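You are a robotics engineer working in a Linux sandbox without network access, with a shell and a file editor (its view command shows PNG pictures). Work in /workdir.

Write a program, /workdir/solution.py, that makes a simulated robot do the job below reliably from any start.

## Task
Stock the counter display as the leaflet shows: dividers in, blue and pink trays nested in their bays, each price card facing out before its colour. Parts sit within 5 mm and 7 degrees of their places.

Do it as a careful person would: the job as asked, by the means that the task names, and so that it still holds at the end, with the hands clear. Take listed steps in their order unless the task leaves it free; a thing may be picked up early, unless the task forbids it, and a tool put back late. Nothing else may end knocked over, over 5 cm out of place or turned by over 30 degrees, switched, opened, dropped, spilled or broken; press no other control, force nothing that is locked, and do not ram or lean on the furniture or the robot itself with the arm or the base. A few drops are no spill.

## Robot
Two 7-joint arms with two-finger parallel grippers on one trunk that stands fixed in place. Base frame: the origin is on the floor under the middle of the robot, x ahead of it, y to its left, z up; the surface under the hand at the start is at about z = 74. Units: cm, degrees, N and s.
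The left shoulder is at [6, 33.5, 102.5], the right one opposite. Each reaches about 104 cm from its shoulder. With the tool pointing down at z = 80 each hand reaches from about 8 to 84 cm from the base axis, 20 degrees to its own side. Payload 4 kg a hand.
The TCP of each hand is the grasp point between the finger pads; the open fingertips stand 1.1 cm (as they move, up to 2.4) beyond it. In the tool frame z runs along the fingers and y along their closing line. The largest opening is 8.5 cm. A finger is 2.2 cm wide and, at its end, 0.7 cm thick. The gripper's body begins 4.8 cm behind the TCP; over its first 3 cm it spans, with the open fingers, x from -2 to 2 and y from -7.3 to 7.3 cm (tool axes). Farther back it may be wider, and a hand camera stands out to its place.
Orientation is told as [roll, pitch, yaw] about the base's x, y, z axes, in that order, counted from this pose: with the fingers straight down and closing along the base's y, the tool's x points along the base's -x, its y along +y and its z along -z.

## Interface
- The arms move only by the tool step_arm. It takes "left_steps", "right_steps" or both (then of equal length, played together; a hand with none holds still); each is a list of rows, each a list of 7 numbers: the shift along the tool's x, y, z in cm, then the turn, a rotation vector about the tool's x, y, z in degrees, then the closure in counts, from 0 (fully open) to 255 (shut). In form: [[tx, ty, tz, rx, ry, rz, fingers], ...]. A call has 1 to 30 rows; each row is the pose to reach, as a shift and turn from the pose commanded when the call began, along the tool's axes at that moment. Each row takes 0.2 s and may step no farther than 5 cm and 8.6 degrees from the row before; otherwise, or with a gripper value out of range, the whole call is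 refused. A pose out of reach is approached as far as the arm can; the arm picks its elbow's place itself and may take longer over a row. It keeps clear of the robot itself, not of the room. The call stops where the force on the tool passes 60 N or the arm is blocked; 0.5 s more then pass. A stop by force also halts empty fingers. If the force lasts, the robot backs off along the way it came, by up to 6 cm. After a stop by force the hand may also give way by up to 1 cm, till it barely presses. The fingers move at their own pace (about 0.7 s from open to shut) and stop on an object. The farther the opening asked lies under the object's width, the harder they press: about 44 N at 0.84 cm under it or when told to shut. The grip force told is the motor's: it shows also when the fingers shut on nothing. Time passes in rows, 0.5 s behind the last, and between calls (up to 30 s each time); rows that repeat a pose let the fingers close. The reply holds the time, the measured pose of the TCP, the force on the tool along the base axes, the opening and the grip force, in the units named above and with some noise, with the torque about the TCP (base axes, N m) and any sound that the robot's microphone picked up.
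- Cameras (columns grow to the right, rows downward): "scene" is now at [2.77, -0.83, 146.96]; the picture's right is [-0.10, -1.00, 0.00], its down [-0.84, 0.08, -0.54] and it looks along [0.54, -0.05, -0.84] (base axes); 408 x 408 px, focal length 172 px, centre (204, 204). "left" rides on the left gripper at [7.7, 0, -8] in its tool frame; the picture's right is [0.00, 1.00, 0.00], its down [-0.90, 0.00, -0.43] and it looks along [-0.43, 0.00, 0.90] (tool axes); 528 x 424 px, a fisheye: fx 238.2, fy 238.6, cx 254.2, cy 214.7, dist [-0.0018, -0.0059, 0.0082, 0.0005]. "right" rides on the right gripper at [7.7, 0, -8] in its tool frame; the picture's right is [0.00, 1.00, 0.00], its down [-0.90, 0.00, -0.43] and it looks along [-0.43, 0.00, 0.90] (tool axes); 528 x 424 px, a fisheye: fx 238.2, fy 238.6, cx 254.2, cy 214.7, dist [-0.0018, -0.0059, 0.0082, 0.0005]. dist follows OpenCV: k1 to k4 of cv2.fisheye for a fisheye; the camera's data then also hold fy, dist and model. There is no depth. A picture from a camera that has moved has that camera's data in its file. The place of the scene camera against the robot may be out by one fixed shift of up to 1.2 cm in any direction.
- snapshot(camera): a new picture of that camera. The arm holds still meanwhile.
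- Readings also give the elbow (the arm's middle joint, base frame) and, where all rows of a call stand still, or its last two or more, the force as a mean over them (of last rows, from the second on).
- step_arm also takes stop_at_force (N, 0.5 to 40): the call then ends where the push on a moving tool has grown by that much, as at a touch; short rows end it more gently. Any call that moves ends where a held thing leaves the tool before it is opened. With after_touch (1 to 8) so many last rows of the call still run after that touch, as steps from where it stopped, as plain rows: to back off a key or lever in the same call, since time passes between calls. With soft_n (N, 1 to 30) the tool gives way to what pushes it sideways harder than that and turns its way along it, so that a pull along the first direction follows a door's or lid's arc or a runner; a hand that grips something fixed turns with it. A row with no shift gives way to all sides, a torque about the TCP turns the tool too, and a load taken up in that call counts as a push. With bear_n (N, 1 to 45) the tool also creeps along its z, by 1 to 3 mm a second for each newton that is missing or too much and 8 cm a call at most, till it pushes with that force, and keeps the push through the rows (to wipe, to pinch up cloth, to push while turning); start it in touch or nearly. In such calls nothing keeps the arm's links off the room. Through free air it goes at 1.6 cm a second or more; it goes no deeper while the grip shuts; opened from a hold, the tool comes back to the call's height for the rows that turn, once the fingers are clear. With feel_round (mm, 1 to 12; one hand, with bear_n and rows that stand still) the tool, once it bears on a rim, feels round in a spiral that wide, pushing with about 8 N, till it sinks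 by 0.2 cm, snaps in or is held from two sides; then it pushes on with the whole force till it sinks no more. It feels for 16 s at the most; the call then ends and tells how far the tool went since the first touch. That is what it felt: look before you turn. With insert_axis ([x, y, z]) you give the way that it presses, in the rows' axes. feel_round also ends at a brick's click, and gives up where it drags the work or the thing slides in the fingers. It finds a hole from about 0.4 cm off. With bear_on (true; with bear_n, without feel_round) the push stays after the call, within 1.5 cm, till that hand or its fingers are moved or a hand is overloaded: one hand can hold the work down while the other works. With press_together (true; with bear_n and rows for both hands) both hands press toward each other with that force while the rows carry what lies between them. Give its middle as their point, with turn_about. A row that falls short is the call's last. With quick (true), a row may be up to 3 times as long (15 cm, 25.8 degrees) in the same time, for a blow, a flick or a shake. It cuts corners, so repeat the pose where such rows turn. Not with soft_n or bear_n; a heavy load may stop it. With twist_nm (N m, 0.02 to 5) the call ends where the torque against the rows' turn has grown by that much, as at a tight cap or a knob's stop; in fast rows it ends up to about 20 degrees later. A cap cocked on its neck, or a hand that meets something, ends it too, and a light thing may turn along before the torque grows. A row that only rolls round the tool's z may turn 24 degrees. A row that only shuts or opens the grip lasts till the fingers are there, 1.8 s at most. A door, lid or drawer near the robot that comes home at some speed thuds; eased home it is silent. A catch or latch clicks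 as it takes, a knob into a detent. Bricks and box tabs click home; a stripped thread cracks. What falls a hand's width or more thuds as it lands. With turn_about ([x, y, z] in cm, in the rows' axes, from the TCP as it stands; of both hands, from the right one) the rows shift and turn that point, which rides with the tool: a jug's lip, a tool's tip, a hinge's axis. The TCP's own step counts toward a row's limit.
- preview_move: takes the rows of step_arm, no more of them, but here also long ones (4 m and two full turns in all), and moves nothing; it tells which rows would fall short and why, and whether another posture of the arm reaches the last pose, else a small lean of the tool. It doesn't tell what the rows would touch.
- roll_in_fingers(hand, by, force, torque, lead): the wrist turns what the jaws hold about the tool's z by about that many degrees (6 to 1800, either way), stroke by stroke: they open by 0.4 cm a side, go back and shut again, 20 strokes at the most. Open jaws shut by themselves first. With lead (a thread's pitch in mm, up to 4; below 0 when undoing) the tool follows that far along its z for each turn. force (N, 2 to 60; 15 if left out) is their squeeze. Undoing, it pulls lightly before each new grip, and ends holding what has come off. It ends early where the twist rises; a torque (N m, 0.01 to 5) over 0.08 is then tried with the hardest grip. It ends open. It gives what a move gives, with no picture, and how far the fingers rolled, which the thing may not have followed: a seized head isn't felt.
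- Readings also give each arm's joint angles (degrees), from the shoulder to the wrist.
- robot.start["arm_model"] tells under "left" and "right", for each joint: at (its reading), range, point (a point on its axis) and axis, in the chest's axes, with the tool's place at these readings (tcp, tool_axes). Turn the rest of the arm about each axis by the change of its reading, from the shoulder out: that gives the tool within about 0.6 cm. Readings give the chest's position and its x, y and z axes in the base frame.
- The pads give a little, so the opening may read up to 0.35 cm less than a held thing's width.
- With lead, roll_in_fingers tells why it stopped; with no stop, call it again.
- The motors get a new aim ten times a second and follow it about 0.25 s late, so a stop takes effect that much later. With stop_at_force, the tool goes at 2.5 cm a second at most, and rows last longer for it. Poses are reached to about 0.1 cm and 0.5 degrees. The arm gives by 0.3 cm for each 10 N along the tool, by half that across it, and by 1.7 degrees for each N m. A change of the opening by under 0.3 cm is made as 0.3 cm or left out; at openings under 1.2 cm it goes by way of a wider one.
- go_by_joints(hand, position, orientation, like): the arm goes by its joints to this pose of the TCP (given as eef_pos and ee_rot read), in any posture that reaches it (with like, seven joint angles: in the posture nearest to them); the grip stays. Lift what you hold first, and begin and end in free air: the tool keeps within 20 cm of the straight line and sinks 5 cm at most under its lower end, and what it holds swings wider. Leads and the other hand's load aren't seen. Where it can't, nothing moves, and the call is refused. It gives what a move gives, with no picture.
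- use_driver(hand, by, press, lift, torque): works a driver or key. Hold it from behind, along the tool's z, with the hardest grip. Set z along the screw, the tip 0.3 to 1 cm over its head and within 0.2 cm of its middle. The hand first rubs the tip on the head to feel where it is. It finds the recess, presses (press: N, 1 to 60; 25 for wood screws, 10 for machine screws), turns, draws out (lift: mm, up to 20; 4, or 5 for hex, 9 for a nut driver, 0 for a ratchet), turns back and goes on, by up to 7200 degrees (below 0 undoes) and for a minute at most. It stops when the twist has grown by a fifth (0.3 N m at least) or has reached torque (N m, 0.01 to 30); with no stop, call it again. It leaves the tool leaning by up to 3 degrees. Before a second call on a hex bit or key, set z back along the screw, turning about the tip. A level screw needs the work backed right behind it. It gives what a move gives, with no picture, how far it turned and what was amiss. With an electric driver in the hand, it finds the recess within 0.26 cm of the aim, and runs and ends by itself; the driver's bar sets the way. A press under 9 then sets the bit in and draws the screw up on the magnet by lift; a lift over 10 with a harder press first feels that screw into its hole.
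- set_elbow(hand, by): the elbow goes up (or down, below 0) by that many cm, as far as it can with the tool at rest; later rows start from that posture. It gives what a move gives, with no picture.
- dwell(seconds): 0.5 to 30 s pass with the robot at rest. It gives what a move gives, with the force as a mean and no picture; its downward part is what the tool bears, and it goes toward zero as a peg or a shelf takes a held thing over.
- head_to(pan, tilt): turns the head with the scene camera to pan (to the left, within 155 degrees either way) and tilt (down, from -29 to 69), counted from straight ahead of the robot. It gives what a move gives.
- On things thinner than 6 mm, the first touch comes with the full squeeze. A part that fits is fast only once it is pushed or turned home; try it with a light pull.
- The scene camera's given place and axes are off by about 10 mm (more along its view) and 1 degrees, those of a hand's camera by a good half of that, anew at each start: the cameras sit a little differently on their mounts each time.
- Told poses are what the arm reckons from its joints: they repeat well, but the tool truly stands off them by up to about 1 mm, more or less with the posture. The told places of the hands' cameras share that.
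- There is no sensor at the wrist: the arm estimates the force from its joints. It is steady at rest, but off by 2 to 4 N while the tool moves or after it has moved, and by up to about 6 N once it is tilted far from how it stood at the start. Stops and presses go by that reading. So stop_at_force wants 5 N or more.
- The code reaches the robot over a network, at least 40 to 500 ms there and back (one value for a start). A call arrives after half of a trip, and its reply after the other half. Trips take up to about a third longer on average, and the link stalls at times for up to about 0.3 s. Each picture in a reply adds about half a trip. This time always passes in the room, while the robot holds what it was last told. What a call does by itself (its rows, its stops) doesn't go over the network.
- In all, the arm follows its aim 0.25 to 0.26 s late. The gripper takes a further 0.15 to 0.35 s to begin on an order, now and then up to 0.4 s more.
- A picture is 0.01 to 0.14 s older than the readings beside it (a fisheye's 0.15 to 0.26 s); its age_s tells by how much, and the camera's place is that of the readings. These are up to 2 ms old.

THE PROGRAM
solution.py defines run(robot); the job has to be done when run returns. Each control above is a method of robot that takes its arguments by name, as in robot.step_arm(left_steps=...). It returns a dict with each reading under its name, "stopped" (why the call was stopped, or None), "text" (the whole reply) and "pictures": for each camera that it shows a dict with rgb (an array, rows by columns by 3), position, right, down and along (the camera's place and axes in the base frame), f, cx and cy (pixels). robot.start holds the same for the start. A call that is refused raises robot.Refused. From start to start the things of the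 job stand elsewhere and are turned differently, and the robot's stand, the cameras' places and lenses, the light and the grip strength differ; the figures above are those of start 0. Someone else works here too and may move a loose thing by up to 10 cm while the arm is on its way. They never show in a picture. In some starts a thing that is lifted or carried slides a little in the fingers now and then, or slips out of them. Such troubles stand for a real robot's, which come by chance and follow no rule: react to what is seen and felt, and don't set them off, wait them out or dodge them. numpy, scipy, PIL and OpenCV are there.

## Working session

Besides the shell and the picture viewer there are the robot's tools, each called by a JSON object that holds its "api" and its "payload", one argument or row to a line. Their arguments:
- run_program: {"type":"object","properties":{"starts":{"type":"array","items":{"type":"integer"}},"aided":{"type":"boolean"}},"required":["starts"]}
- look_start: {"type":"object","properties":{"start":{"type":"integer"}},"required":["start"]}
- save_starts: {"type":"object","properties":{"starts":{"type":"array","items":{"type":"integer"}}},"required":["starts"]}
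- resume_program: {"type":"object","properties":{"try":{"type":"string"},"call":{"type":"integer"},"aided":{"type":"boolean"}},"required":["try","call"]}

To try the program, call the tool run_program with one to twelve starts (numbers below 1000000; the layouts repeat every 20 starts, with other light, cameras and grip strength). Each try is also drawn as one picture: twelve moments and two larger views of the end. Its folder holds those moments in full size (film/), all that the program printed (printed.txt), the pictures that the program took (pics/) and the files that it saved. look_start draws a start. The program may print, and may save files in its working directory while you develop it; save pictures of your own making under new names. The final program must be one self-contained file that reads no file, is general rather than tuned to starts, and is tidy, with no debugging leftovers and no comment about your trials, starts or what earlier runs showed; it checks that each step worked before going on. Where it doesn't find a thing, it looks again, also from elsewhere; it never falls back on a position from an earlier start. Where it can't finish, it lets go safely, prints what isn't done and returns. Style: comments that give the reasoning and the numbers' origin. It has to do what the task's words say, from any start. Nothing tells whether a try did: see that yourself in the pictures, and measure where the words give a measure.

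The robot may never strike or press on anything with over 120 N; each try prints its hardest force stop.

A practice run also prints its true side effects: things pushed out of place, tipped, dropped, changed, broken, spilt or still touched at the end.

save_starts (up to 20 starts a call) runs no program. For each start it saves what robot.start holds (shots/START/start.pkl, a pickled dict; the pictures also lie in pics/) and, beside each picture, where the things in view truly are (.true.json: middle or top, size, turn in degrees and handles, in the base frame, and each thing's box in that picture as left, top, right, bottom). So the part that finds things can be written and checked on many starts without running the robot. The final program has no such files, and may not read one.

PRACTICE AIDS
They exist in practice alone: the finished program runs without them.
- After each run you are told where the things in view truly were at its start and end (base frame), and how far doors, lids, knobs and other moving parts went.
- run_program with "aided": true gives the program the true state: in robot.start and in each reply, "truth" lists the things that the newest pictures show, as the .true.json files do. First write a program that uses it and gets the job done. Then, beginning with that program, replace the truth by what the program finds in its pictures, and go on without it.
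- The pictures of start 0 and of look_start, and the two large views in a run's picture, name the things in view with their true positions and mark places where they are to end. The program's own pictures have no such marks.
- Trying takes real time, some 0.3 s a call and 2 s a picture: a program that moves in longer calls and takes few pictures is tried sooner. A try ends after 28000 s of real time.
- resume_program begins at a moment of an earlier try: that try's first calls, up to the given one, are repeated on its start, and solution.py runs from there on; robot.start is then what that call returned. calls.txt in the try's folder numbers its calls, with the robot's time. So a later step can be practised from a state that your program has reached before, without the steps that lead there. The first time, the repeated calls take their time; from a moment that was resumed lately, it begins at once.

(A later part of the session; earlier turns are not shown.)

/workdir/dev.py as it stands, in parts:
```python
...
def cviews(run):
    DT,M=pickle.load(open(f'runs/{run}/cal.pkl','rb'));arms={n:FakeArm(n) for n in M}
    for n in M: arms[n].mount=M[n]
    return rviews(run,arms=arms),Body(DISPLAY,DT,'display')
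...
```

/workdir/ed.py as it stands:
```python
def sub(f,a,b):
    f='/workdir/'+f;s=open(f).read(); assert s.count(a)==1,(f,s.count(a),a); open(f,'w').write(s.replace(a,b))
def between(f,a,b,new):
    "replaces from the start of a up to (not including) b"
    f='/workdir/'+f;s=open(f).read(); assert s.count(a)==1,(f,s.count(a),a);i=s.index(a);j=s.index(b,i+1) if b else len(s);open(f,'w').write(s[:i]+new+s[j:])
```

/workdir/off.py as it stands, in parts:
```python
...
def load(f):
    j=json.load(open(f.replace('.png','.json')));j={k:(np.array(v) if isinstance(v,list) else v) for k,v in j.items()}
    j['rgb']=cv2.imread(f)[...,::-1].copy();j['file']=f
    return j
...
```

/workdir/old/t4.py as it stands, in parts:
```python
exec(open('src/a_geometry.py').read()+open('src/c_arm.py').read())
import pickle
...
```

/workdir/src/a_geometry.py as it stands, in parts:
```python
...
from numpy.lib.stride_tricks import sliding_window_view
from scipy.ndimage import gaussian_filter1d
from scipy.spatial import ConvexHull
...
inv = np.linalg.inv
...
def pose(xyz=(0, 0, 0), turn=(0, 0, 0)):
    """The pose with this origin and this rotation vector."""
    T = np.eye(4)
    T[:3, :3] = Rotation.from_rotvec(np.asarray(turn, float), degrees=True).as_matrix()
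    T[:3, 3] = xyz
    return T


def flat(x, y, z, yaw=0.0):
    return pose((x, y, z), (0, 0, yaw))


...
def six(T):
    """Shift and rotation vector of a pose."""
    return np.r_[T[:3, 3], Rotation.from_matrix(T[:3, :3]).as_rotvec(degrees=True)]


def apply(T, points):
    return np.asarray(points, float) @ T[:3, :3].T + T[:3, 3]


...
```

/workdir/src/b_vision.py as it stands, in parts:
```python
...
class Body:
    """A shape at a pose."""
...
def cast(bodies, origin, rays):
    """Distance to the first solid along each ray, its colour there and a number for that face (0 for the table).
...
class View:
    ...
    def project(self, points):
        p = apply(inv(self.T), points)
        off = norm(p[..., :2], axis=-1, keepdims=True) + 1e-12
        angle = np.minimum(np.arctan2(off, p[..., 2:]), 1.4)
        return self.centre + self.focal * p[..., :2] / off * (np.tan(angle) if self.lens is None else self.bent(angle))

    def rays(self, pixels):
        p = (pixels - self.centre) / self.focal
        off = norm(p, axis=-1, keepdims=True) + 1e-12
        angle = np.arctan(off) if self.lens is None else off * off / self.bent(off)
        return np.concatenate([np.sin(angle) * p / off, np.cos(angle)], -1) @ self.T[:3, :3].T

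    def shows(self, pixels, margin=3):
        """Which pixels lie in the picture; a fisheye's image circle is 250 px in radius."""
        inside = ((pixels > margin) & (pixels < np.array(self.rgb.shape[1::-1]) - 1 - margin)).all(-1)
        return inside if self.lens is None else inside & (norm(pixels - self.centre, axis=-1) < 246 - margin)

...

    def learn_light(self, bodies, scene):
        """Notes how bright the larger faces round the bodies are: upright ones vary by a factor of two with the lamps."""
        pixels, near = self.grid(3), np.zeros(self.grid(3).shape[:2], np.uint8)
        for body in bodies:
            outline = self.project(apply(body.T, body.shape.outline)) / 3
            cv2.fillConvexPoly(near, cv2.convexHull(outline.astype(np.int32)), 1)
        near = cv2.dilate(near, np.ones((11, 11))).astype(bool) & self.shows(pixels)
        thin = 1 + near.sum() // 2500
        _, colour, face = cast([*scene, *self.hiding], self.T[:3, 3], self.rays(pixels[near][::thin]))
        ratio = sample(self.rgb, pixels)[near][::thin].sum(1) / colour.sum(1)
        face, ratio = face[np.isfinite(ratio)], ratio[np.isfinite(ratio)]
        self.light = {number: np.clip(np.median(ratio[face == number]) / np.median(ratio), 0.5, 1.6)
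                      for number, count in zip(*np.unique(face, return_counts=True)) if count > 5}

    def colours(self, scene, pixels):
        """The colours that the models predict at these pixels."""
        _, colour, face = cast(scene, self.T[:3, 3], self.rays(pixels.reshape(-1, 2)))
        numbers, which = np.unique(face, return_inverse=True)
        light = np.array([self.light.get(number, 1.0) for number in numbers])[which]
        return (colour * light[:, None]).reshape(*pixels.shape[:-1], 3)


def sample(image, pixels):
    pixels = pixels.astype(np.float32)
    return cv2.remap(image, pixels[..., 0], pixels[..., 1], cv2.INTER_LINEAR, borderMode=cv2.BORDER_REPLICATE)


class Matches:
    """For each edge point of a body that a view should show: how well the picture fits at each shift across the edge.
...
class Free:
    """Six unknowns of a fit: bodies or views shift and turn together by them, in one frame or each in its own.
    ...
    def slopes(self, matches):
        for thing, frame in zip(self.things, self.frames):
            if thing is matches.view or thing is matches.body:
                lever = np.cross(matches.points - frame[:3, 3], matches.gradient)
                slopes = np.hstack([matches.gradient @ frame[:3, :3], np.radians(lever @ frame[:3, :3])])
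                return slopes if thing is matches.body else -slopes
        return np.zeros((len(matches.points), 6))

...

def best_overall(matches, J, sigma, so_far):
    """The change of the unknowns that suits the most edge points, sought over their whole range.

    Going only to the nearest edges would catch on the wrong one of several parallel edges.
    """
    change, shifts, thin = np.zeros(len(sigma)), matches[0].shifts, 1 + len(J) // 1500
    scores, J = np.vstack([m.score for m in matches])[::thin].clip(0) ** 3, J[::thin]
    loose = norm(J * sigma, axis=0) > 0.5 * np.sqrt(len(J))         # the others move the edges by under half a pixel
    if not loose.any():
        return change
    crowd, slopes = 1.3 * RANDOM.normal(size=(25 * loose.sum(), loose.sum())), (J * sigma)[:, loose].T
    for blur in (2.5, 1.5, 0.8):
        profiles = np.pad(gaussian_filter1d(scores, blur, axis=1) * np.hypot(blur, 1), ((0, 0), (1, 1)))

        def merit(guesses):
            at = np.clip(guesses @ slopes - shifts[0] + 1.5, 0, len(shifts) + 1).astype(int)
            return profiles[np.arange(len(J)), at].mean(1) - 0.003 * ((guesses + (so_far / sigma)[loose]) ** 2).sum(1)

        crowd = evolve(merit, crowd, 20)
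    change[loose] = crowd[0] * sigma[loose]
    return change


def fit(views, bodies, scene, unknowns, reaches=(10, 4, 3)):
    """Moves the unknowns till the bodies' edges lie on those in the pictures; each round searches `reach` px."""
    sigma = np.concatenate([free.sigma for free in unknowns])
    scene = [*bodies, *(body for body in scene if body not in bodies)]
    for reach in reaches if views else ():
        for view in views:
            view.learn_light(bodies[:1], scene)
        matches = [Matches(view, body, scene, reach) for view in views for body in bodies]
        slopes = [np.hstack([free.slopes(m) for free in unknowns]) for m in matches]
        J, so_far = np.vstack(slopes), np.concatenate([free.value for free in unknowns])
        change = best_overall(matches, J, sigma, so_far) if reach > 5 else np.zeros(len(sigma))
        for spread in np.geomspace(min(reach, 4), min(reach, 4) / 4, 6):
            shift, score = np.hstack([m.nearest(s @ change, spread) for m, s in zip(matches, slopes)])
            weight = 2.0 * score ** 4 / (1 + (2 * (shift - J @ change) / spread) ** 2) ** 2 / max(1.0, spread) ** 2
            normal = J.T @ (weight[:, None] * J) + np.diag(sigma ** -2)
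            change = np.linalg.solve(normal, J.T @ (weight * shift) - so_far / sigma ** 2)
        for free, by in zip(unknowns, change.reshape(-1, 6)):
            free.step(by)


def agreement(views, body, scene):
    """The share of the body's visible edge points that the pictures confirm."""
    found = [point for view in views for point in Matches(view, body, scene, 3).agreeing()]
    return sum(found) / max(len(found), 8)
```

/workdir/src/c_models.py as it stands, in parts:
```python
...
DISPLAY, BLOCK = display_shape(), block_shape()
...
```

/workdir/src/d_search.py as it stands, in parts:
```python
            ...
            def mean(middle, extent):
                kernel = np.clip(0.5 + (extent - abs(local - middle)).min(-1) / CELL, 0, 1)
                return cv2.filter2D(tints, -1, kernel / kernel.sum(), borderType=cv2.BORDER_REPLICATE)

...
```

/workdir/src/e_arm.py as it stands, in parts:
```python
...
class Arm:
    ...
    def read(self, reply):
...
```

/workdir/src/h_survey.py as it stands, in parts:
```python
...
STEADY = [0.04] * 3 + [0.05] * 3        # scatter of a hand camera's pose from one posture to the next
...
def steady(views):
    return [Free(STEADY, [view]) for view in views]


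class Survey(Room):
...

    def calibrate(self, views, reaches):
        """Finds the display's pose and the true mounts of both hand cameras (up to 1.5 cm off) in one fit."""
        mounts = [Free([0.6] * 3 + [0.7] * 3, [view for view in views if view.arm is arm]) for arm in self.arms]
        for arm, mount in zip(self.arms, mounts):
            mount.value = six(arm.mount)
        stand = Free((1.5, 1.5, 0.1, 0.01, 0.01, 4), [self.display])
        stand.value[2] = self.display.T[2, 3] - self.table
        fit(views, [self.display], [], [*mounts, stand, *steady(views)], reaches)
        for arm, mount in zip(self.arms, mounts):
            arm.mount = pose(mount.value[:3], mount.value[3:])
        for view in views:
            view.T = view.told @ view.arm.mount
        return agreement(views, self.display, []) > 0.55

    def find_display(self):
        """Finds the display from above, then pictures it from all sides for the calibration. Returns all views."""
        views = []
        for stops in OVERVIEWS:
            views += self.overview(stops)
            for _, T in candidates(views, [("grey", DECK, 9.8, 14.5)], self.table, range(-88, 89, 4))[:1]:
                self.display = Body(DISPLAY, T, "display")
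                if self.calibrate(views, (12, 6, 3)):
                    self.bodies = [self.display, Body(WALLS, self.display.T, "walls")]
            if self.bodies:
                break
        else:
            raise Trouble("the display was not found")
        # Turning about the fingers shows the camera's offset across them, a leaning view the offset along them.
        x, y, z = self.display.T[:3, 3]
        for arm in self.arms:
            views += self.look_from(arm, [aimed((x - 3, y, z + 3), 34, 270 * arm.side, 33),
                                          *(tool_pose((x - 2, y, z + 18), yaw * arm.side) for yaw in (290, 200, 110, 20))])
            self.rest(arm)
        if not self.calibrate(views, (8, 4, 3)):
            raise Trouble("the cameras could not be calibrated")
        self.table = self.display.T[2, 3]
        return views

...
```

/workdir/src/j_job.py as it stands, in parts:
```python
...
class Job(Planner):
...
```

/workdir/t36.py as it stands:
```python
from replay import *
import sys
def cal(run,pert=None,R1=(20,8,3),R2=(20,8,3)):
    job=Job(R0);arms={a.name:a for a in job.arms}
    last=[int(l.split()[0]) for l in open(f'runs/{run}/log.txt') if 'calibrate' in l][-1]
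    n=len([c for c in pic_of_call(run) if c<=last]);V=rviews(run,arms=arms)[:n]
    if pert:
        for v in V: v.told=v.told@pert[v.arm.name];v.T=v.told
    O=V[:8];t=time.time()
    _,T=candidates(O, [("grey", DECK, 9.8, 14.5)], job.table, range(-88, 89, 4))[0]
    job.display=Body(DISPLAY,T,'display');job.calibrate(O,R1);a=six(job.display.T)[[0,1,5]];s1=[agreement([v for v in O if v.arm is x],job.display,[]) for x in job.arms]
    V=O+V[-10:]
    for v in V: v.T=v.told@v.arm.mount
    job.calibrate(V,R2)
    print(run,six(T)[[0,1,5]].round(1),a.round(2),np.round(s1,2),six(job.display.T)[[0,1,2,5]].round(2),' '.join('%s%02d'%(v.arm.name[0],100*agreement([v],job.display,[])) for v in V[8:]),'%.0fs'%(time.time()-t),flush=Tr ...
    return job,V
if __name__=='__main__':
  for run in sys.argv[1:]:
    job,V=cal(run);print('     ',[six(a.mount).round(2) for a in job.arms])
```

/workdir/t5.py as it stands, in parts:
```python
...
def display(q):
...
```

```bash
cd /workdir; cat > t37.py <<'E'
from t36 import *
rng=np.random.default_rng(int(sys.argv[1]))
for run in sorted(glob.glob('runs/01[5-7]*')):
    run=run[5:];M=pickle.load(open(f'runs/{run}/cal.pkl','rb'))[1]
    # cancel the run's own error roughly, then add a large new one
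    pert={n:M[n]@pose(rng.normal(size=3)*[.6,.6,1.0],rng.normal(size=3)*.6) for n in M}
    cal(run,pert)
E
(python3 t37.py 1 > a.txt & python3 t37.py 2 > b.txt; wait); cat a.txt b.txt | cut -c1-175
```

```text
015_start10 [56.8 -2.   0. ] [56.77 -2.01 -0.44] [0.69 0.38] [56.81 -2.14 73.96 -1.02] l28 l13 l22 l42 l23 r17 r17 r19 r24 r15 7s
015_start4 [58.4 -2.   0. ] [58.1  -1.95 -0.04] [0.74 0.88] [58.06 -1.94 74.   -0.09] l91 l90 l91 l94 l76 r90 r94 r92 r95 r85 6s
016_start27 [ 49.6 -15.6   0. ] [ 48.05 -16.99   0.06] [0.8  0.86] [ 48.02 -17.02  74.05   0.01] l92 l94 l91 l94 l86 r87 r94 r95 r94 r86 10s
016_start28 [48.4 -2.   0. ] [48.09 -1.91 -0.25] [0.66 0.73] [47.96 -2.02 73.98 -0.01] l91 l92 l90 l94 l86 r87 r91 r91 r94 r87 8s
016_start29 [62.8 -6.8  4. ] [62.95 -6.96  0.04] [0.83 0.86] [62.95 -6.95 74.   -0.03] l90 l91 l95 l94 l86 r72 r93 r92 r94 r86 8s
016_start31 [ 52.8 -11.6   0. ] [ 52.95 -11.27   0.47] [0.7 0.4] [ 53.01 -11.98  73.94  -0.09] l90 l94 l92 l95 l83 r85 r92 r88 r95 r87 9s
016_start32 [ 58.  -11.6   0. ] [ 57.6  -11.73   0.51] [0.39 0.81] [ 57.84 -11.92  74.     0.11] l73 l71 l75 l73 l65 r72 r71 r76 r59 r67 8s
016_start33 [52.4 -2.4  0. ] [52.95 -2.05 -0.04] [0.82 0.75] [52.94 -2.05 73.99 -0.04] l91 l87 l82 l93 l85 r87 r93 r92 r94 r88 8s
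017_start100 [62.4 -7.2  0. ] [62.9  -7.07 -0.07] [0.85 0.9 ] [62.92 -7.01 73.97 -0.05] l91 l92 l93 l95 l85 r89 r95 r94 r94 r89 12s
017_start108 [47.6 -2.   0. ] [48.02 -1.88  0.05] [0.82 0.84] [47.97 -1.91 73.94  0.01] l89 l93 l93 l94 l81 r89 r94 r94 r94 r86 16s
017_start111 [ 52.8 -12.4  -4. ] [ 53.01 -12.09  -0.08] [0.46 0.78] [ 52.98 -12.    74.03  -0.04] l15 l25 l25 l27 l24 r88 r93 r90 r94 r85 13s
017_start112 [ 58.8 -11.2   0. ] [ 58.88 -10.89   0.02] [0.36 0.44] [ 58.81 -11.03  73.97   0.  ] l07 l28 l16 l43 l28 r38 r33 r54 r37 r20 13s
017_start114 [ 58.4 -12.    0. ] [ 57.83 -11.86   0.03] [0.78 0.65] [ 57.98 -11.94  73.98  -0.04] l91 l92 l95 l95 l84 r89 r93 r91 r86 r85 14s
017_start115 [53.2 -7.6  0. ] [53.02 -7.07 -0.07] [0.64 0.83] [52.98 -6.93 73.94 -0.08] l91 l90 l88 l92 l84 r91 r94 r89 r95 r86 10s
017_start116 [ 57.2 -12.    0. ] [ 57.15 -11.87  -0.19] [0.41 0.5 ] [ 57.17 -11.44  73.77  -0.45] l19 l78 l26 l23 l49 r12 r25 r15 r82 r11 14s
017_start118 [ 64.8 -11.2  -4. ] [ 64.36 -11.55  -0.35] [0.35 0.56] [ 63.98 -10.82  73.96   0.61] l10 l12 l68 l50 l15 r46 r24 r33 r13 r15 18s
015_start10 [56.8 -2.8  0. ] [57.33 -2.09 -0.6 ] [0.69 0.53] [57.94 -1.99 74.05 -0.13] l90 l81 l88 l79 l70 r92 r94 r93 r96 r86 7s
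015_start4 [58.4 -2.   0. ] [58.1  -1.92 -0.04] [0.88 0.88] [58.06 -1.95 73.99 -0.09] l90 l90 l92 l94 l77 r90 r94 r92 r95 r85 6s
016_start27 [ 48.4 -17.6   0. ] [ 48.08 -16.99   0.02] [0.56 0.89] [ 48.02 -17.02  74.02  -0.01] l92 l94 l92 l94 l85 r88 r94 r95 r94 r86 10s
016_start28 [47.2 -2.   0. ] [47.78 -1.84 -0.76] [0.59 0.54] [47.96 -2.02 74.   -0.01] l91 l92 l88 l94 l85 r88 r91 r93 r94 r86 8s
016_start29 [62. -8.  0.] [61.85 -7.38  0.76] [0.36 0.49] [61.97 -7.41 74.08  0.13] l44 l43 l60 l17 l12 r19 r12 r65 r72 r08 8s
016_start31 [ 52.8 -12.    0. ] [ 53.05 -12.01  -0.12] [0.79 0.8 ] [ 53.02 -11.98  73.92  -0.05] l91 l93 l93 l95 l83 r84 r92 r89 r95 r87 8s
016_start32 [ 57.6 -12.    0. ] [ 57.4  -12.39  -0.57] [0.36 0.5 ] [ 57.97 -12.    73.99  -0.03] l86 l81 l90 l91 l82 r85 r88 r93 r91 r86 9s
016_start33 [53.2 -2.4  0. ] [52.96 -2.06  0.03] [0.82 0.85] [52.94 -2.05 73.98 -0.01] l91 l87 l88 l94 l85 r87 r93 r92 r94 r88 8s
017_start100 [63.2 -6.8  0. ] [62.94 -6.98 -0.05] [0.88 0.9 ] [62.92 -7.01 73.96 -0.05] l91 l91 l93 l95 l86 r89 r95 r94 r94 r88 11s
017_start108 [48.4 -1.2  0. ] [48.02 -1.78  0.11] [0.39 0.74] [48.02 -1.93 74.   -0.05] l30 l38 l38 l12 l11 r89 r94 r90 r94 r86 16s
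017_start111 [ 53.2 -11.6   0. ] [ 53.04 -12.01  -0.22] [0.73 0.75] [ 53.   -12.01  73.99  -0.13] l88 l88 l92 l93 l84 r88 r93 r88 r95 r85 15s
017_start112 [ 58.4 -11.6   0. ] [ 58.12 -11.92  -0.23] [0.44 0.87] [ 58.03 -11.95  73.93  -0.07] l88 l92 l91 l94 l84 r86 r94 r93 r95 r86 12s
017_start114 [ 57.6 -11.6  -4. ] [ 57.62 -11.75   0.32] [0.68 0.72] [ 57.98 -11.93  73.99  -0.01] l91 l92 l95 l94 l84 r88 r75 r91 r88 r77 15s
017_start115 [53.2 -6.4  0. ] [52.93 -6.93 -0.08] [0.83 0.81] [52.98 -6.93 73.91 -0.11] l90 l88 l89 l93 l84 r91 r94 r91 r95 r86 10s
017_start116 [ 58.  -11.6   0. ] [ 57.82 -11.7   -0.11] [0.77 0.61] [ 57.99 -11.96  74.06  -0.05] l90 l86 l92 l94 l85 r89 r93 r89 r94 r85 17s
017_start118 [ 63.6 -12.    0. ] [ 62.94 -12.04  -0.08] [0.59 0.9 ] [ 62.95 -12.03  73.87  -0.13] l93 l78 l58 l72 l80 r88 r94 r93 r95 r84 15s
```

```bash
cd /workdir; python3 - <<'E'
from ed import *
between('src/h_survey.py','    def calibrate(self','    def find_display','''    def calibrate(self, views):
        """Finds the display's pose and the true mounts of both hand cameras, which are up to 1.6 cm off.

        Each view is first fitted to the display by itself; the mounts and the display then take those offsets over.
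        Returns for the worse hand how many of its views agree with the result.
        """
        mounts = [Free((0.5, 0.5, 0.9, 0.6, 0.6, 0.6), [view for view in views if view.arm is arm]) for arm in self.arms]
        for arm, mount in zip(self.arms, mounts):
            mount.value = six(arm.mount)
        stand = Free((1.5, 1.5, 0.1, 0.01, 0.01, 4), [self.display])
        stand.value[2] = self.display.T[2, 3] - self.table
        offsets = [Free((1, 1, 1.2, 1, 1, 2), [view]) for view in views]
        for view, offset in zip(views, offsets):
            fit([view], [self.display], [], [offset], (26, 8, 3))
            offset.sigma = np.array(STEADY)
        locked = [view for view in views if agreement([view], self.display, []) > 0.65]
        fit(locked, [self.display], [], [*mounts, stand, *offsets], (3, 3, 3))
        for arm, mount in zip(self.arms, mounts):
            arm.mount = pose(mount.value[:3], mount.value[3:])
        for view in views:
            view.T = view.told @ view.arm.mount
        return min(sum(agreement([view], self.display, []) > 0.65 for view in locked if view.arm is arm) for arm in self.arms)

''')
sub('t36.py','job.calibrate(O,R1)','n1=job.calibrate(O)')
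sub('t36.py','job.calibrate(V,R2)','n2=job.calibrate(V)')
sub('t36.py',"print(run,","print(run,n1,n2,")
E
(python3 t37.py 1 > a.txt & python3 t37.py 2 > b.txt; wait); cat a.txt b.txt | cut -c1-175
```

```text
015_start10 0 4 [56.8 -2.   0. ] [57.25 -1.87  0.15] [0.56 0.17] [57.96 -1.98 73.99 -0.1 ] l90 l73 l90 l93 l71 r90 r75 r93 r95 r37 14s
015_start4 2 9 [58.4 -2.   0. ] [58.08 -1.92 -0.03] [0.82 0.87] [58.06 -1.94 74.   -0.1 ] l91 l90 l91 l94 l76 r90 r93 r92 r95 r86 13s
016_start27 3 8 [ 49.6 -15.6   0. ] [ 48.04 -16.99   0.07] [0.8  0.88] [ 48.02 -17.02  74.05   0.01] l92 l94 l92 l94 l86 r88 r94 r95 r94 r86 16s
016_start28 1 7 [48.4 -2.   0. ] [48.19 -2.02 -0.36] [0.59 0.75] [47.96 -2.02 73.98 -0.02] l91 l89 l87 l94 l86 r87 r91 r92 r93 r87 15s
016_start29 1 4 [62.8 -6.8  4. ] [62.13 -6.25  0.15] [0.43 0.42] [62.95 -6.93 73.99  0.  ] l54 l26 l94 l94 l52 r61 r34 r40 r91 r86 12s
016_start31 3 8 [ 52.8 -11.6   0. ] [ 53.09 -12.03  -0.07] [0.8  0.65] [ 53.02 -11.98  73.96  -0.03] l90 l94 l93 l95 l84 r86 r92 r87 r95 r87 17s
016_start32 0 4 [ 58.  -11.6   0. ] [ 58.05 -11.76  -0.28] [0.16 0.56] [ 57.98 -12.    73.98  -0.02] l87 l91 l90 l90 l62 r87 r93 r93 r92 r86 15s
016_start33 2 8 [52.4 -2.4  0. ] [53.08 -2.05 -0.22] [0.64 0.83] [52.94 -2.05 74.02  0.01] l83 l87 l89 l93 l85 r87 r93 r91 r94 r88 18s
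017_start100 2 8 [62.4 -7.2  0. ] [62.93 -7.07 -0.09] [0.72 0.88] [62.92 -7.   73.97 -0.04] l91 l92 l94 l95 l86 r89 r94 r94 r95 r88 17s
017_start108 1 8 [47.6 -2.   0. ] [48.09 -1.9  -0.07] [0.65 0.78] [47.97 -1.91 73.94 -0.01] l86 l93 l93 l94 l82 r89 r94 r93 r94 r87 21s
017_start111 0 2 [ 52.8 -12.4  -4. ] [ 53.17 -12.12  -0.4 ] [0.1  0.57] [ 52.97 -11.98  74.01  -0.03] l39 l33 l37 l93 l82 r88 r93 r91 r94 r79 13s
017_start112 1 6 [ 58.8 -11.2   0. ] [ 58.11 -11.84  -0.57] [0.26 0.63] [ 58.03 -11.95  73.92  -0.07] l89 l89 l91 l94 l84 r86 r94 r93 r95 r86 11s
017_start114 2 7 [ 58.4 -12.    0. ] [ 57.97 -11.92  -0.04] [0.77 0.75] [ 57.98 -11.93  73.98  -0.  ] l91 l93 l95 l94 l84 r89 r94 r90 r94 r85 11s
017_start115 1 9 [53.2 -7.6  0. ] [53.01 -7.09 -0.11] [0.55 0.82] [52.98 -6.93 73.94 -0.1 ] l91 l90 l89 l93 l84 r90 r93 r89 r95 r86 11s
017_start116 1 6 [ 57.2 -12.    0. ] [ 57.47 -11.56  -0.25] [0.27 0.43] [ 57.99 -11.97  74.    -0.09] l91 l87 l92 l94 l85 r90 r48 r91 r94 r26 10s
017_start118 0 4 [ 64.8 -11.2  -4. ] [ 63.05 -12.03  -0.43] [0.16 0.68] [ 62.95 -12.06  73.92  -0.19] l88 l85 l80 l64 l70 r89 r94 r93 r95 r84 9s
015_start10 0 1 [56.8 -2.8  0. ] [55.92 -2.01  0.09] [0.33 0.44] [57.91 -1.99 74.01  0.06] l15 l11 l19 l94 l09 r53 r72 r93 r58 r87 14s
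015_start4 2 9 [58.4 -2.   0. ] [58.14 -1.9  -0.11] [0.74 0.8 ] [58.06 -1.94 73.99 -0.1 ] l91 l90 l91 l94 l75 r90 r93 r92 r95 r86 13s
016_start27 1 4 [ 48.4 -17.6   0. ] [ 48.05 -16.98   0.11] [0.46 0.89] [ 48.03 -16.99  74.02   0.  ] l92 l94 l93 l47 l28 r88 r94 r95 r94 r86 14s
016_start28 1 5 [47.2 -2.   0. ] [47.39 -2.49 -0.84] [0.47 0.2 ] [47.97 -2.02 73.99 -0.08] l91 l91 l88 l94 l56 r87 r69 r31 r93 r87 12s
016_start29 1 8 [62. -8.  0.] [62.96 -7.98 -0.54] [0.33 0.53] [62.95 -6.94 73.98 -0.02] l90 l90 l94 l94 l85 r73 r93 r93 r94 r86 15s
016_start31 2 8 [ 52.8 -12.    0. ] [ 52.89 -12.01  -0.13] [0.79 0.63] [ 53.01 -11.98  73.91  -0.09] l91 l93 l92 l94 l83 r85 r92 r91 r95 r87 15s
016_start32 0 6 [ 57.6 -12.    0. ] [ 58.01 -12.29   0.08] [0.24 0.42] [ 57.98 -12.    74.    -0.01] l87 l91 l90 l92 l82 r88 r93 r93 r92 r86 16s
016_start33 3 9 [53.2 -2.4  0. ] [53.04 -2.06 -0.08] [0.68 0.85] [52.94 -2.05 73.98 -0.01] l91 l87 l84 l94 l85 r87 r93 r91 r94 r88 18s
017_start100 3 8 [63.2 -6.8  0. ] [62.92 -7.01 -0.05] [0.88 0.89] [62.92 -7.   73.96 -0.03] l91 l92 l94 l95 l85 r89 r94 r94 r95 r88 16s
017_start108 2 9 [48.4 -1.2  0. ] [48.06 -1.77  0.06] [0.75 0.76] [47.97 -1.91 73.93  0.02] l86 l93 l94 l94 l82 r89 r94 r94 r94 r87 22s
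017_start111 2 8 [ 53.2 -11.6   0. ] [ 52.98 -12.02  -0.13] [0.65 0.77] [ 53.   -12.01  73.99  -0.12] l88 l86 l92 l92 l84 r88 r93 r89 r95 r85 13s
017_start112 0 5 [ 58.4 -11.6   0. ] [ 58.09 -11.82  -0.67] [0.18 0.63] [ 58.03 -11.96  73.92  -0.08] l89 l54 l90 l94 l84 r86 r94 r94 r95 r86 11s
017_start114 1 6 [ 57.6 -11.6  -4. ] [ 57.37 -11.53  -0.35] [0.53 0.45] [ 57.98 -11.95  73.95  -0.04] l91 l93 l95 l95 l84 r89 r94 r91 r94 r85 11s
017_start115 3 9 [53.2 -6.4  0. ] [52.92 -6.92 -0.11] [0.84 0.72] [52.98 -6.93 73.91 -0.14] l90 l88 l89 l93 l84 r90 r93 r92 r95 r86 11s
017_start116 1 8 [ 58.  -11.6   0. ] [ 58.11 -11.97   0.08] [0.81 0.52] [ 58.   -11.97  74.05  -0.04] l90 l84 l92 l93 l85 r89 r94 r89 r94 r85 10s
017_start118 0 1 [ 63.6 -12.    0. ] [ 62.93 -12.03   0.03] [0.06 0.88] [ 62.94 -12.08  73.94  -0.12] l49 l37 l13 l94 l54 r89 r94 r93 r95 r84 10s
```

```bash
cd /workdir; cat > t38.py <<'E'
from replay import *
import sys
rng=np.random.default_rng(1);res=[];t=time.time()
exec(open('src/b_vision.py').read().split('def best_overall')[1].split('def fit')[0].join(['def best_overall','']).replace('25 * loose','%s * loose'%sys.argv[1]).replace('crowd, 20)','crowd, %s)'%sys.argv[2]).replace('(2.5, 1.5, 0.8)',sys.argv[3]).replace('** 3, J','** %s, J'%sys.argv[4]),best_overall.__globals__)
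for run in ['015_start10','016_start29','016_start32','017_start111','017_start115']:
    V,D=cviews(run);V=V[:18]
    for v in V:
        v.learn_light([D],[D]);a0=agreement([v],D,[])
        if a0<0.7: continue
        D2=Body(DISPLAY,D.T@flat(*rng.normal(size=2)*.6,0,rng.normal()*1.5))
        v.T=v.T@pose(rng.normal(size=3)*[.5,.5,.9],rng.normal(size=3)*.5)
        fit([v],[D2],[],[Free((1,1,1.2,1,1,2),[v])],eval(sys.argv[5]));res.append(agreement([v],D2,[])>a0-0.08)
print(sys.argv[1:],np.mean(res).round(2),len(res),'%.0fs'%(time.time()-t))
E
(python3 t38.py 25 20 "(2.5,1.5,0.8)" 3 "(26,8,3)"; python3 t38.py 25 20 "(5,2.5,1.2)" 3 "(26,8,3)";python3 t38.py 25 20 "(2.5,1.5,0.8)" 6 "(26,8,3)"; python3 t38.py 25 20 "(2.5,1.5,0.8)" 3 "(26,14,7,3)") > a.txt & (python3 t38.py 60 20 "(2.5,1.5,0.8)" 3 "(26,8,3)"; python3 t38.py 25 50 "(2.5,1.5,0.8)" 3 "(26,8,3)";python3 t38.py 25 20 "(2.5,1.5,0.8)" 3 "(36,8,3)") > b.txt; wait; cat a.txt b.txt
```

```text
['25', '20', '(2.5,1.5,0.8)', '3', '(26,8,3)'] 0.5 86 54s
['25', '20', '(5,2.5,1.2)', '3', '(26,8,3)'] 0.52 86 51s
['25', '20', '(2.5,1.5,0.8)', '6', '(26,8,3)'] 0.5 86 30s
['25', '20', '(2.5,1.5,0.8)', '3', '(26,14,7,3)'] 0.55 86 37s
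['60', '20', '(2.5,1.5,0.8)', '3', '(26,8,3)'] 0.5 86 102s
['25', '50', '(2.5,1.5,0.8)', '3', '(26,8,3)'] 0.5 86 40s
['25', '20', '(2.5,1.5,0.8)', '3', '(36,8,3)'] 0.5 86 31s
```

```bash
cd /workdir; cat > t39.py <<'E'
from replay import *
rng=np.random.default_rng(1)
ims=[]
for run in ['015_start10','016_start29']:
    V,D=cviews(run);V=V[:18]
    for v in V:
        v.learn_light([D],[D]);a0=agreement([v],D,[]);T0=v.T
        if a0<0.7: continue
        D2=Body(DISPLAY,D.T@flat(*rng.normal(size=2)*.6,0,rng.normal()*1.5))
        v.T=v.T@pose(rng.normal(size=3)*[.5,.5,.9],rng.normal(size=3)*.5)
        F=Free((1,1,1.2,1,1,2),[v]);true=six(inv(v.T)@D2.T@inv(D.T)@T0)
        v.learn_light([D2],[D2]);m=Matches(v,D2,[D2],26);J=F.slopes(m)
        c=best_overall([m],J,F.sigma,F.value)
        sc=lambda c:(gaussian_filter1d(m.score.clip(0)**3,.8,axis=1)[np.arange(len(J)),np.clip(np.rint(J@c+26).astype(int),0,52)]).mean()
        fit([v],[D2],[],[F],(26,8,3));a=agreement([v],D2,[])
        print('%.2f->%.2f'%(a0,a),'true %.3f found %.3f'%(sc(true),sc(c)),'px true %.1f miss %.1f'%(np.abs(J@true).mean(),np.abs(J@(true-c)).mean()),(true/F.sigma).round(1),(c/F.sigma).round(1))
E
python3 t39.py
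```

```text
0.76->0.55 true 0.270 found 0.284 px true 0.7 miss 0.8 [ 0.5 -0.2 -0.2  0.3 -0.1 -0.3] [ 0.5 -0.6  0.   0.1 -0.2 -0.7]
0.85->0.85 true 0.387 found 0.406 px true 1.5 miss 0.4 [ 0.5 -0.3  0.2 -0.3  0.3 -0.3] [ 0.5 -0.3  0.3 -0.2  0.  -0.3]
0.97->0.47 true 0.077 found 0.387 px true 6.1 miss 5.3 [ 0.4 -0.3 -0.6  1.4  0.9  0. ] [ 1.1 -0.3  0.2  0.2  0.2  0.1]
0.78->0.24 true 0.096 found 0.301 px true 7.0 miss 6.9 [-1.1  1.   0.4 -1.  -0.2 -0.3] [-0.4 -0.3  0.4  0.2 -0.5 -0.3]
0.81->0.80 true 0.277 found 0.292 px true 2.5 miss 0.6 [-0.3  1.6  0.9  0.   0.6 -0.1] [ 0.   1.   0.3 -0.5 -0.3  0.3]
0.83->0.58 true 0.254 found 0.287 px true 3.4 miss 1.0 [-0.4 -0.8 -0.4  0.4 -0.7  0.5] [-0.6 -0.7 -0.3 -0.3  0.2  0.2]
0.95->0.97 true 0.348 found 0.367 px true 1.6 miss 0.3 [ 0.7 -0.2 -0.1 -0.   0.5 -0.4] [ 0.6 -0.  -0.4 -0.2  0.7 -0.1]
0.91->0.29 true 0.154 found 0.195 px true 7.2 miss 9.7 [-0.4 -0.5  1.1 -0.1 -1.2  0.3] [ 1.1 -0.4  1.3 -0.1 -0.5  0.4]
0.83->0.73 true 0.182 found 0.239 px true 6.9 miss 1.1 [-0.8 -0.3  0.9  0.1  0.4 -0.4] [-0.2 -0.5  1.  -0.2 -0.5 -0.8]
0.90->0.93 true 0.402 found 0.445 px true 3.1 miss 0.7 [ 0.7 -0.2  0.6 -0.  -1.   0.7] [ 0.6 -0.1  0.6 -0.  -0.9  0.7]
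0.93->0.46 true 0.176 found 0.260 px true 6.5 miss 4.0 [-0.4 -0.6  1.7  0.1 -0.1  0.4] [-0.1  0.5  0.8 -0.1 -0.2  0.5]
0.82->0.69 true 0.265 found 0.320 px true 3.6 miss 0.9 [-0.6 -0.3 -0.9 -0.2  1.  -0.2] [-0.7  0.1 -0.7  0.7  1.2 -0.1]
0.90->0.90 true 0.262 found 0.279 px true 6.9 miss 0.8 [-0.6  0.1 -0.6 -0.  -0.9  0.5] [-0.9 -0.1 -0.6 -0.5 -0.2  0.2]
0.95->0.39 true 0.228 found 0.249 px true 11.5 miss 10.3 [-1.4  0.3  1.6 -0.3 -0.9 -0.2] [ 0.8  1.4 -0.5 -0.9 -1.  -0.2]
0.91->0.94 true 0.207 found 0.233 px true 6.7 miss 1.1 [ 0.3  0.9 -0.1  0.2 -0.7  0.6] [-0.   0.9 -0.1  0.4 -0.3  0.8]
0.96->0.76 true 0.218 found 0.264 px true 9.0 miss 1.3 [-0.2  0.9  0.9 -0.7 -0.6  0.7] [-0.2  0.6  1.1 -0.8 -0.3  0.6]
0.87->0.88 true 0.329 found 0.343 px true 3.6 miss 0.3 [-0.3  0.2  1.  -0.4  0.1  0.4] [-0.3  0.3  1.1 -0.2  0.2  0.4]
0.72->0.49 true 0.195 found 0.353 px true 6.2 miss 4.6 [ 1.7 -1.6  1.   0.   0.6 -1. ] [ 0.7  0.1 -0.2 -0.1  0.3 -0.3]
0.83->0.25 true 0.254 found 0.252 px true 5.6 miss 6.3 [ 0.2 -1.9 -0.5  0.3  0.5 -0.5] [-0.3  0.3 -0.3 -0.  -0.4  0.1]
0.98->0.65 true 0.189 found 0.279 px true 3.5 miss 2.2 [ 0.8 -0.4  0.5  0.6 -0.2 -0.4] [ 0.2  0.2 -0.   0.6 -0.1 -0.1]
0.71->0.67 true 0.234 found 0.251 px true 3.5 miss 0.6 [-2.  -1.9  0.3  0.4 -0.7  1. ] [-0.4 -0.2  0.2 -0.2 -0.3 -0.5]
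0.76->0.74 true 0.324 found 0.345 px true 2.5 miss 0.7 [-0.3  2.5  0.5  0.8  0.2 -0.9] [-0.2  0.5  0.4 -0.5 -0.1  0.1]
0.90->0.88 true 0.301 found 0.336 px true 4.5 miss 0.9 [-1.   2.5  0.5  0.3  1.2 -0.9] [-1.2  1.1 -0.6 -1.4  0.6 -0.6]
0.97->0.56 true 0.157 found 0.325 px true 5.5 miss 6.1 [ 0.7 -0.3 -0.1  0.3 -0.1  0.5] [ 0.8 -0.8  0.5  1.7 -0.1  0.6]
0.74->0.64 true 0.432 found 0.527 px true 1.1 miss 1.0 [-0.1  0.7 -0.3  0.2 -0.1  0.4] [ 0.1  0.2 -0.1  0.2 -0.2 -0.1]
0.90->0.89 true 0.308 found 0.312 px true 4.0 miss 0.2 [-0.2  0.8  0.3 -0.2  0.9  0.3] [-0.   0.9  0.3 -0.2  0.6  0.3]
0.90->0.90 true 0.305 found 0.348 px true 3.2 miss 0.8 [ 0.3  0.2  0.8 -0.1 -0.8  0.9] [ 0.3  0.1  0.9 -0.3 -0.6  0.8]
0.95->0.93 true 0.271 found 0.281 px true 5.1 miss 0.4 [-0.5  0.2  0.5 -0.2 -0.2  0.4] [-0.5  0.2  0.5  0.1 -0.2  0.5]
0.94->0.73 true 0.356 found 0.407 px true 2.2 miss 1.3 [ 0.1 -0.  -0.2 -0.2  0.6 -0.2] [ 0.3 -0.1 -0.   0.  -0.1 -0.4]
0.86->0.85 true 0.276 found 0.279 px true 8.5 miss 0.2 [-0.9  0.7 -0.   0.  -1.1  0.9] [-0.8  0.7 -0.1 -0.  -1.2  1. ]
0.72->0.87 true 0.266 found 0.306 px true 5.9 miss 1.2 [ 0.7  0.6  0.9 -0.4 -3.1  1.4] [-0.   0.4  0.9 -0.6 -1.8  1.4]
0.92->0.95 true 0.347 found 0.354 px true 3.5 miss 0.3 [ 0.1  0.3  0.9 -0.2 -0.4  0.5] [ 0.   0.3  1.  -0.3 -0.5  0.5]
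0.93->0.94 true 0.330 found 0.344 px true 3.7 miss 0.4 [ 0.   0.6 -0.3 -0.1 -0.7  0.8] [ 0.   0.6 -0.2  0.1 -0.7  0.8]
0.94->0.93 true 0.289 found 0.305 px true 5.4 miss 0.6 [ 0.4 -1.  -0.1  0.4 -0.3  0.3] [ 0.3 -1.  -0.   0.3 -0.3  0.3]
0.84->0.87 true 0.329 found 0.353 px true 5.7 miss 0.7 [-0.3  0.9 -0.8  0.3  0.6 -0.1] [-0.1  0.6 -0.8 -0.1  0.3 -0.1]
```

```bash
cd /workdir; python3 - <<'E'
from ed import *
between('src/b_vision.py','    def learn_light','    def colours','''    def learn_light(self, bodies, scene, margin=0.0):
        """Notes how bright the larger faces round the bodies are: upright ones vary by a factor of two with the lamps.

        Only pixels that lie `margin` px inside a face count, since the models may still be that far off.
        """
        outline = self.project(np.vstack([apply(body.T, body.shape.outline) for body in bodies]))
        low, high = np.clip([outline.min(0) - 15, outline.max(0) + 15], [0, 0], self.rgb.shape[1::-1])
        step = max(3.0, np.sqrt(np.prod(high - low) / 4000))
        pixels = np.stack(np.meshgrid(*(np.arange(a, b + 1, step) for a, b in zip(low, high))), -1)
        _, colour, face = cast([*scene, *self.hiding], self.T[:3, 3], self.rays(pixels.reshape(-1, 2)))
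        face, size = face.reshape(pixels.shape[:2]), 1 + 2 * round(margin / step)
        ratio = sample(self.rgb, pixels).sum(-1) / colour.sum(1).reshape(face.shape)
        usable = self.shows(pixels) & np.isfinite(ratio)
        inner = usable & (minimum_filter(face, size) == maximum_filter(face, size))
        self.light = {number: np.clip(np.median(ratio[inner & (face == number)]) / np.median(ratio[usable]), 0.5, 1.6)
                      for number, count in zip(*np.unique(face[inner], return_counts=True)) if count > 5}

''')
sub('src/a_geometry.py','import gaussian_filter1d','import gaussian_filter1d, maximum_filter, minimum_filter')
sub('src/b_vision.py','view.learn_light(bodies[:1], scene)','view.learn_light(bodies[:1], scene, 0.4 * (reach - 4))')
sub('src/b_vision.py','1 + 2 * round(margin / step)','1 + 2 * round(max(margin, 0) / step)')
E
(python3 t38.py 25 20 "(2.5,1.5,0.8)" 3 "(26,8,3)"; python3 t38.py 25 20 "(2.5,1.5,0.8)" 3 "(26,10,4,3)") > a.txt & (python3 t38.py 15 15 "(2.5,1.2)" 3 "(26,8,3)";  python3 t38.py 25 20 "(2.5,1.5,0.8)" 2 "(26,8,3)") > b.txt; wait; cat a.txt b.txt
```

```text
['25', '20', '(2.5,1.5,0.8)', '3', '(26,8,3)'] 0.98 84 36s
['25', '20', '(2.5,1.5,0.8)', '3', '(26,10,4,3)'] 0.98 84 39s
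['15', '15', '(2.5,1.2)', '3', '(26,8,3)'] 0.98 84 33s
['25', '20', '(2.5,1.5,0.8)', '2', '(26,8,3)'] 0.98 84 35s
```

```bash
cd /workdir; cat > t40.py <<'E'
from t36 import *
def calibrate(self, views):
        mounts = [Free((0.5, 0.5, 0.9, 0.6, 0.6, 0.6), [view for view in views if view.arm is arm]) for arm in self.arms]
        for arm, mount in zip(self.arms, mounts):
            mount.value = six(arm.mount)
        stand = Free((1.5, 1.5, 0.1, 0.01, 0.01, 4), [self.display])
        stand.value[2] = self.display.T[2, 3] - self.table
        fit(views, [self.display], [], [*mounts, stand, *steady(views)], (20,8,3))
        for arm, mount in zip(self.arms, mounts):
            arm.mount = pose(mount.value[:3], mount.value[3:])
        for view in views:
            view.T = view.told @ view.arm.mount
        return min(sum(agreement([view], self.display, []) > 0.65 for view in views if view.arm is arm) for arm in self.arms)
Job.calibrate=calibrate
exec(open('t37.py').read().split('\n',1)[1])
E
(python3 t37.py 1 > a.txt & python3 t40.py 1 > b.txt; wait); cat a.txt b.txt | awk '{$4=$5=$6="";print}' | cut -c1-175
```

```text
015_start10 4 9    ] [57.97 -1.97 -0.11] [0.85 0.84] [57.96 -2. 74.06 -0.11] l90 l82 l91 l92 l82 r89 r94 r90 r96 r86 22s
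015_start4 4 9    ] [58.08 -1.91 -0.05] [0.87 0.86] [58.06 -1.95 74. -0.1 ] l90 l89 l91 l93 l77 r91 r93 r92 r94 r85 14s
016_start27 3 8    0. ] [ 48.05 -16.99 0.07] [0.78 0.87] [ 48.02 -17.02 74.05 -0.01] l91 l94 l92 l94 l85 r89 r95 r95 r94 r85 14s
016_start28 3 8    ] [47.95 -2.03 -0.03] [0.79 0.77] [47.96 -2.02 73.99 0.03] l90 l91 l87 l94 l86 r88 r91 r94 r94 r85 11s
016_start29 3 8    ] [62.95 -7.03 0.01] [0.83 0.84] [62.95 -6.95 74. -0.02] l89 l88 l94 l95 l85 r72 r93 r93 r93 r84 13s
016_start31 3 8    0. ] [ 53.08 -12.04 -0.02] [0.77 0.82] [ 53.02 -11.98 73.95 -0.04] l90 l94 l95 l94 l83 r87 r92 r86 r95 r86 14s
016_start32 2 7    0. ] [ 57.99 -12.01 -0.04] [0.72 0.84] [ 57.97 -12. 73.99 -0.02] l87 l91 l92 l91 l82 r89 r93 r93 r91 r85 14s
016_start33 3 8    ] [52.97 -2.05 0.01] [0.79 0.83] [52.94 -2.04 73.98 0.02] l91 l88 l87 l94 l85 r87 r93 r92 r93 r86 14s
017_start100 3 8    ] [62.92 -7.02 -0.07] [0.86 0.9 ] [62.92 -7.01 73.97 -0.05] l91 l91 l93 l94 l85 r89 r94 r94 r94 r88 16s
017_start108 2 8    ] [48.04 -1.87 -0. ] [0.74 0.82] [47.97 -1.91 73.94 -0.01] l89 l94 l93 l94 l82 r90 r94 r95 r95 r86 15s
017_start111 1 8    -4. ] [ 53.02 -12.08 -0.12] [0.52 0.79] [ 53. -12.01 74. -0.09] l89 l89 l94 l92 l84 r88 r93 r87 r94 r86 16s
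017_start112 2 7    0. ] [ 58.08 -11.94 0.03] [0.76 0.86] [ 58.04 -11.95 73.94 -0.01] l87 l92 l93 l94 l84 r87 r94 r94 r95 r86 17s
017_start114 2 7    0. ] [ 58.01 -11.95 0. ] [0.78 0.89] [ 57.98 -11.93 73.98 -0.01] l91 l92 l95 l94 l83 r90 r93 r92 r95 r84 14s
017_start115 4 9    ] [52.95 -6.99 -0.02] [0.82 0.84] [52.98 -6.93 73.94 -0.07] l90 l88 l91 l93 l84 r90 r94 r89 r95 r86 13s
017_start116 2 7    0. ] [ 57.99 -11.95 0.05] [0.77 0.85] [ 57.99 -11.96 74.03 -0.04] l88 l84 l90 l93 l85 r90 r94 r88 r94 r86 11s
017_start118 1 7    -4. ] [ 62.84 -12.06 -0.02] [0.51 0.75] [ 62.95 -12.03 73.88 -0.15] l90 l81 l92 l94 l79 r88 r93 r93 r94 r84 9s
015_start10 4 9    ] [57.96 -1.97 -0.1 ] [0.85 0.83] [57.96 -2. 74.06 -0.11] l90 l82 l91 l92 l82 r89 r94 r90 r96 r87 17s
015_start4 4 9    ] [58.09 -1.92 -0.05] [0.88 0.88] [58.06 -1.95 74. -0.09] l90 l88 l91 l93 l74 r91 r94 r91 r94 r86 12s
016_start27 3 8    0. ] [ 48.06 -16.99 0.06] [0.78 0.89] [ 48.02 -17.02 74.05 -0.01] l91 l94 l92 l94 l85 r88 r95 r95 r95 r85 12s
016_start28 3 9    ] [47.97 -2.05 0.02] [0.81 0.76] [47.96 -2.02 73.98 0.02] l90 l91 l87 l94 l86 r88 r90 r93 r94 r85 13s
016_start29 3 8    ] [62.94 -6.97 0.04] [0.84 0.84] [62.95 -6.95 74. -0.01] l88 l89 l94 l95 l86 r72 r93 r92 r94 r84 9s
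016_start31 3 8    0. ] [ 53.06 -12.03 -0.01] [0.78 0.82] [ 53.02 -11.98 73.94 -0.04] l89 l94 l95 l95 l82 r87 r91 r87 r95 r87 9s
016_start32 2 7    0. ] [ 57.98 -11.98 -0.03] [0.75 0.85] [ 57.98 -11.99 74. -0.02] l86 l92 l90 l92 l82 r88 r93 r93 r93 r85 8s
016_start33 4 9    ] [52.95 -2.07 0.02] [0.83 0.82] [52.94 -2.05 73.97 0.01] l91 l88 l87 l93 l85 r87 r93 r92 r93 r86 8s
017_start100 3 8    ] [62.93 -7. -0.03] [0.86 0.89] [62.92 -7.01 73.97 -0.04] l91 l91 l93 l94 l85 r88 r94 r94 r95 r88 11s
017_start108 4 9    ] [48.01 -1.88 0.06] [0.82 0.82] [47.97 -1.9 73.93 0.01] l89 l93 l93 l94 l82 r90 r94 r95 r94 r86 10s
017_start111 3 8    -4. ] [ 53.04 -12.03 -0.12] [0.76 0.81] [ 53. -12.01 74. -0.1 ] l88 l90 l93 l92 l85 r88 r93 r87 r95 r86 12s
017_start112 2 7    0. ] [ 58.06 -11.95 0.03] [0.76 0.87] [ 58.04 -11.95 73.94 -0.02] l86 l91 l93 l94 l84 r87 r94 r94 r95 r85 12s
017_start114 2 7    0. ] [ 57.97 -11.94 0.04] [0.78 0.88] [ 57.98 -11.93 73.98 0.02] l91 l92 l95 l94 l83 r90 r93 r93 r95 r84 10s
017_start115 4 9    ] [52.96 -6.97 0.01] [0.83 0.85] [52.99 -6.93 73.94 -0.06] l90 l89 l90 l93 l85 r90 r94 r88 r95 r86 11s
017_start116 2 7    0. ] [ 57.97 -11.96 0.06] [0.79 0.82] [ 57.99 -11.96 74.04 -0.04] l89 l84 l91 l93 l84 r90 r94 r88 r94 r86 10s
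017_start118 0 7    -4. ] [ 63.68 -11.22 1.12] [0.49 0.58] [ 62.95 -12.03 73.88 -0.15] l89 l83 l92 l94 l79 r88 r93 r92 r95 r84 11s
```

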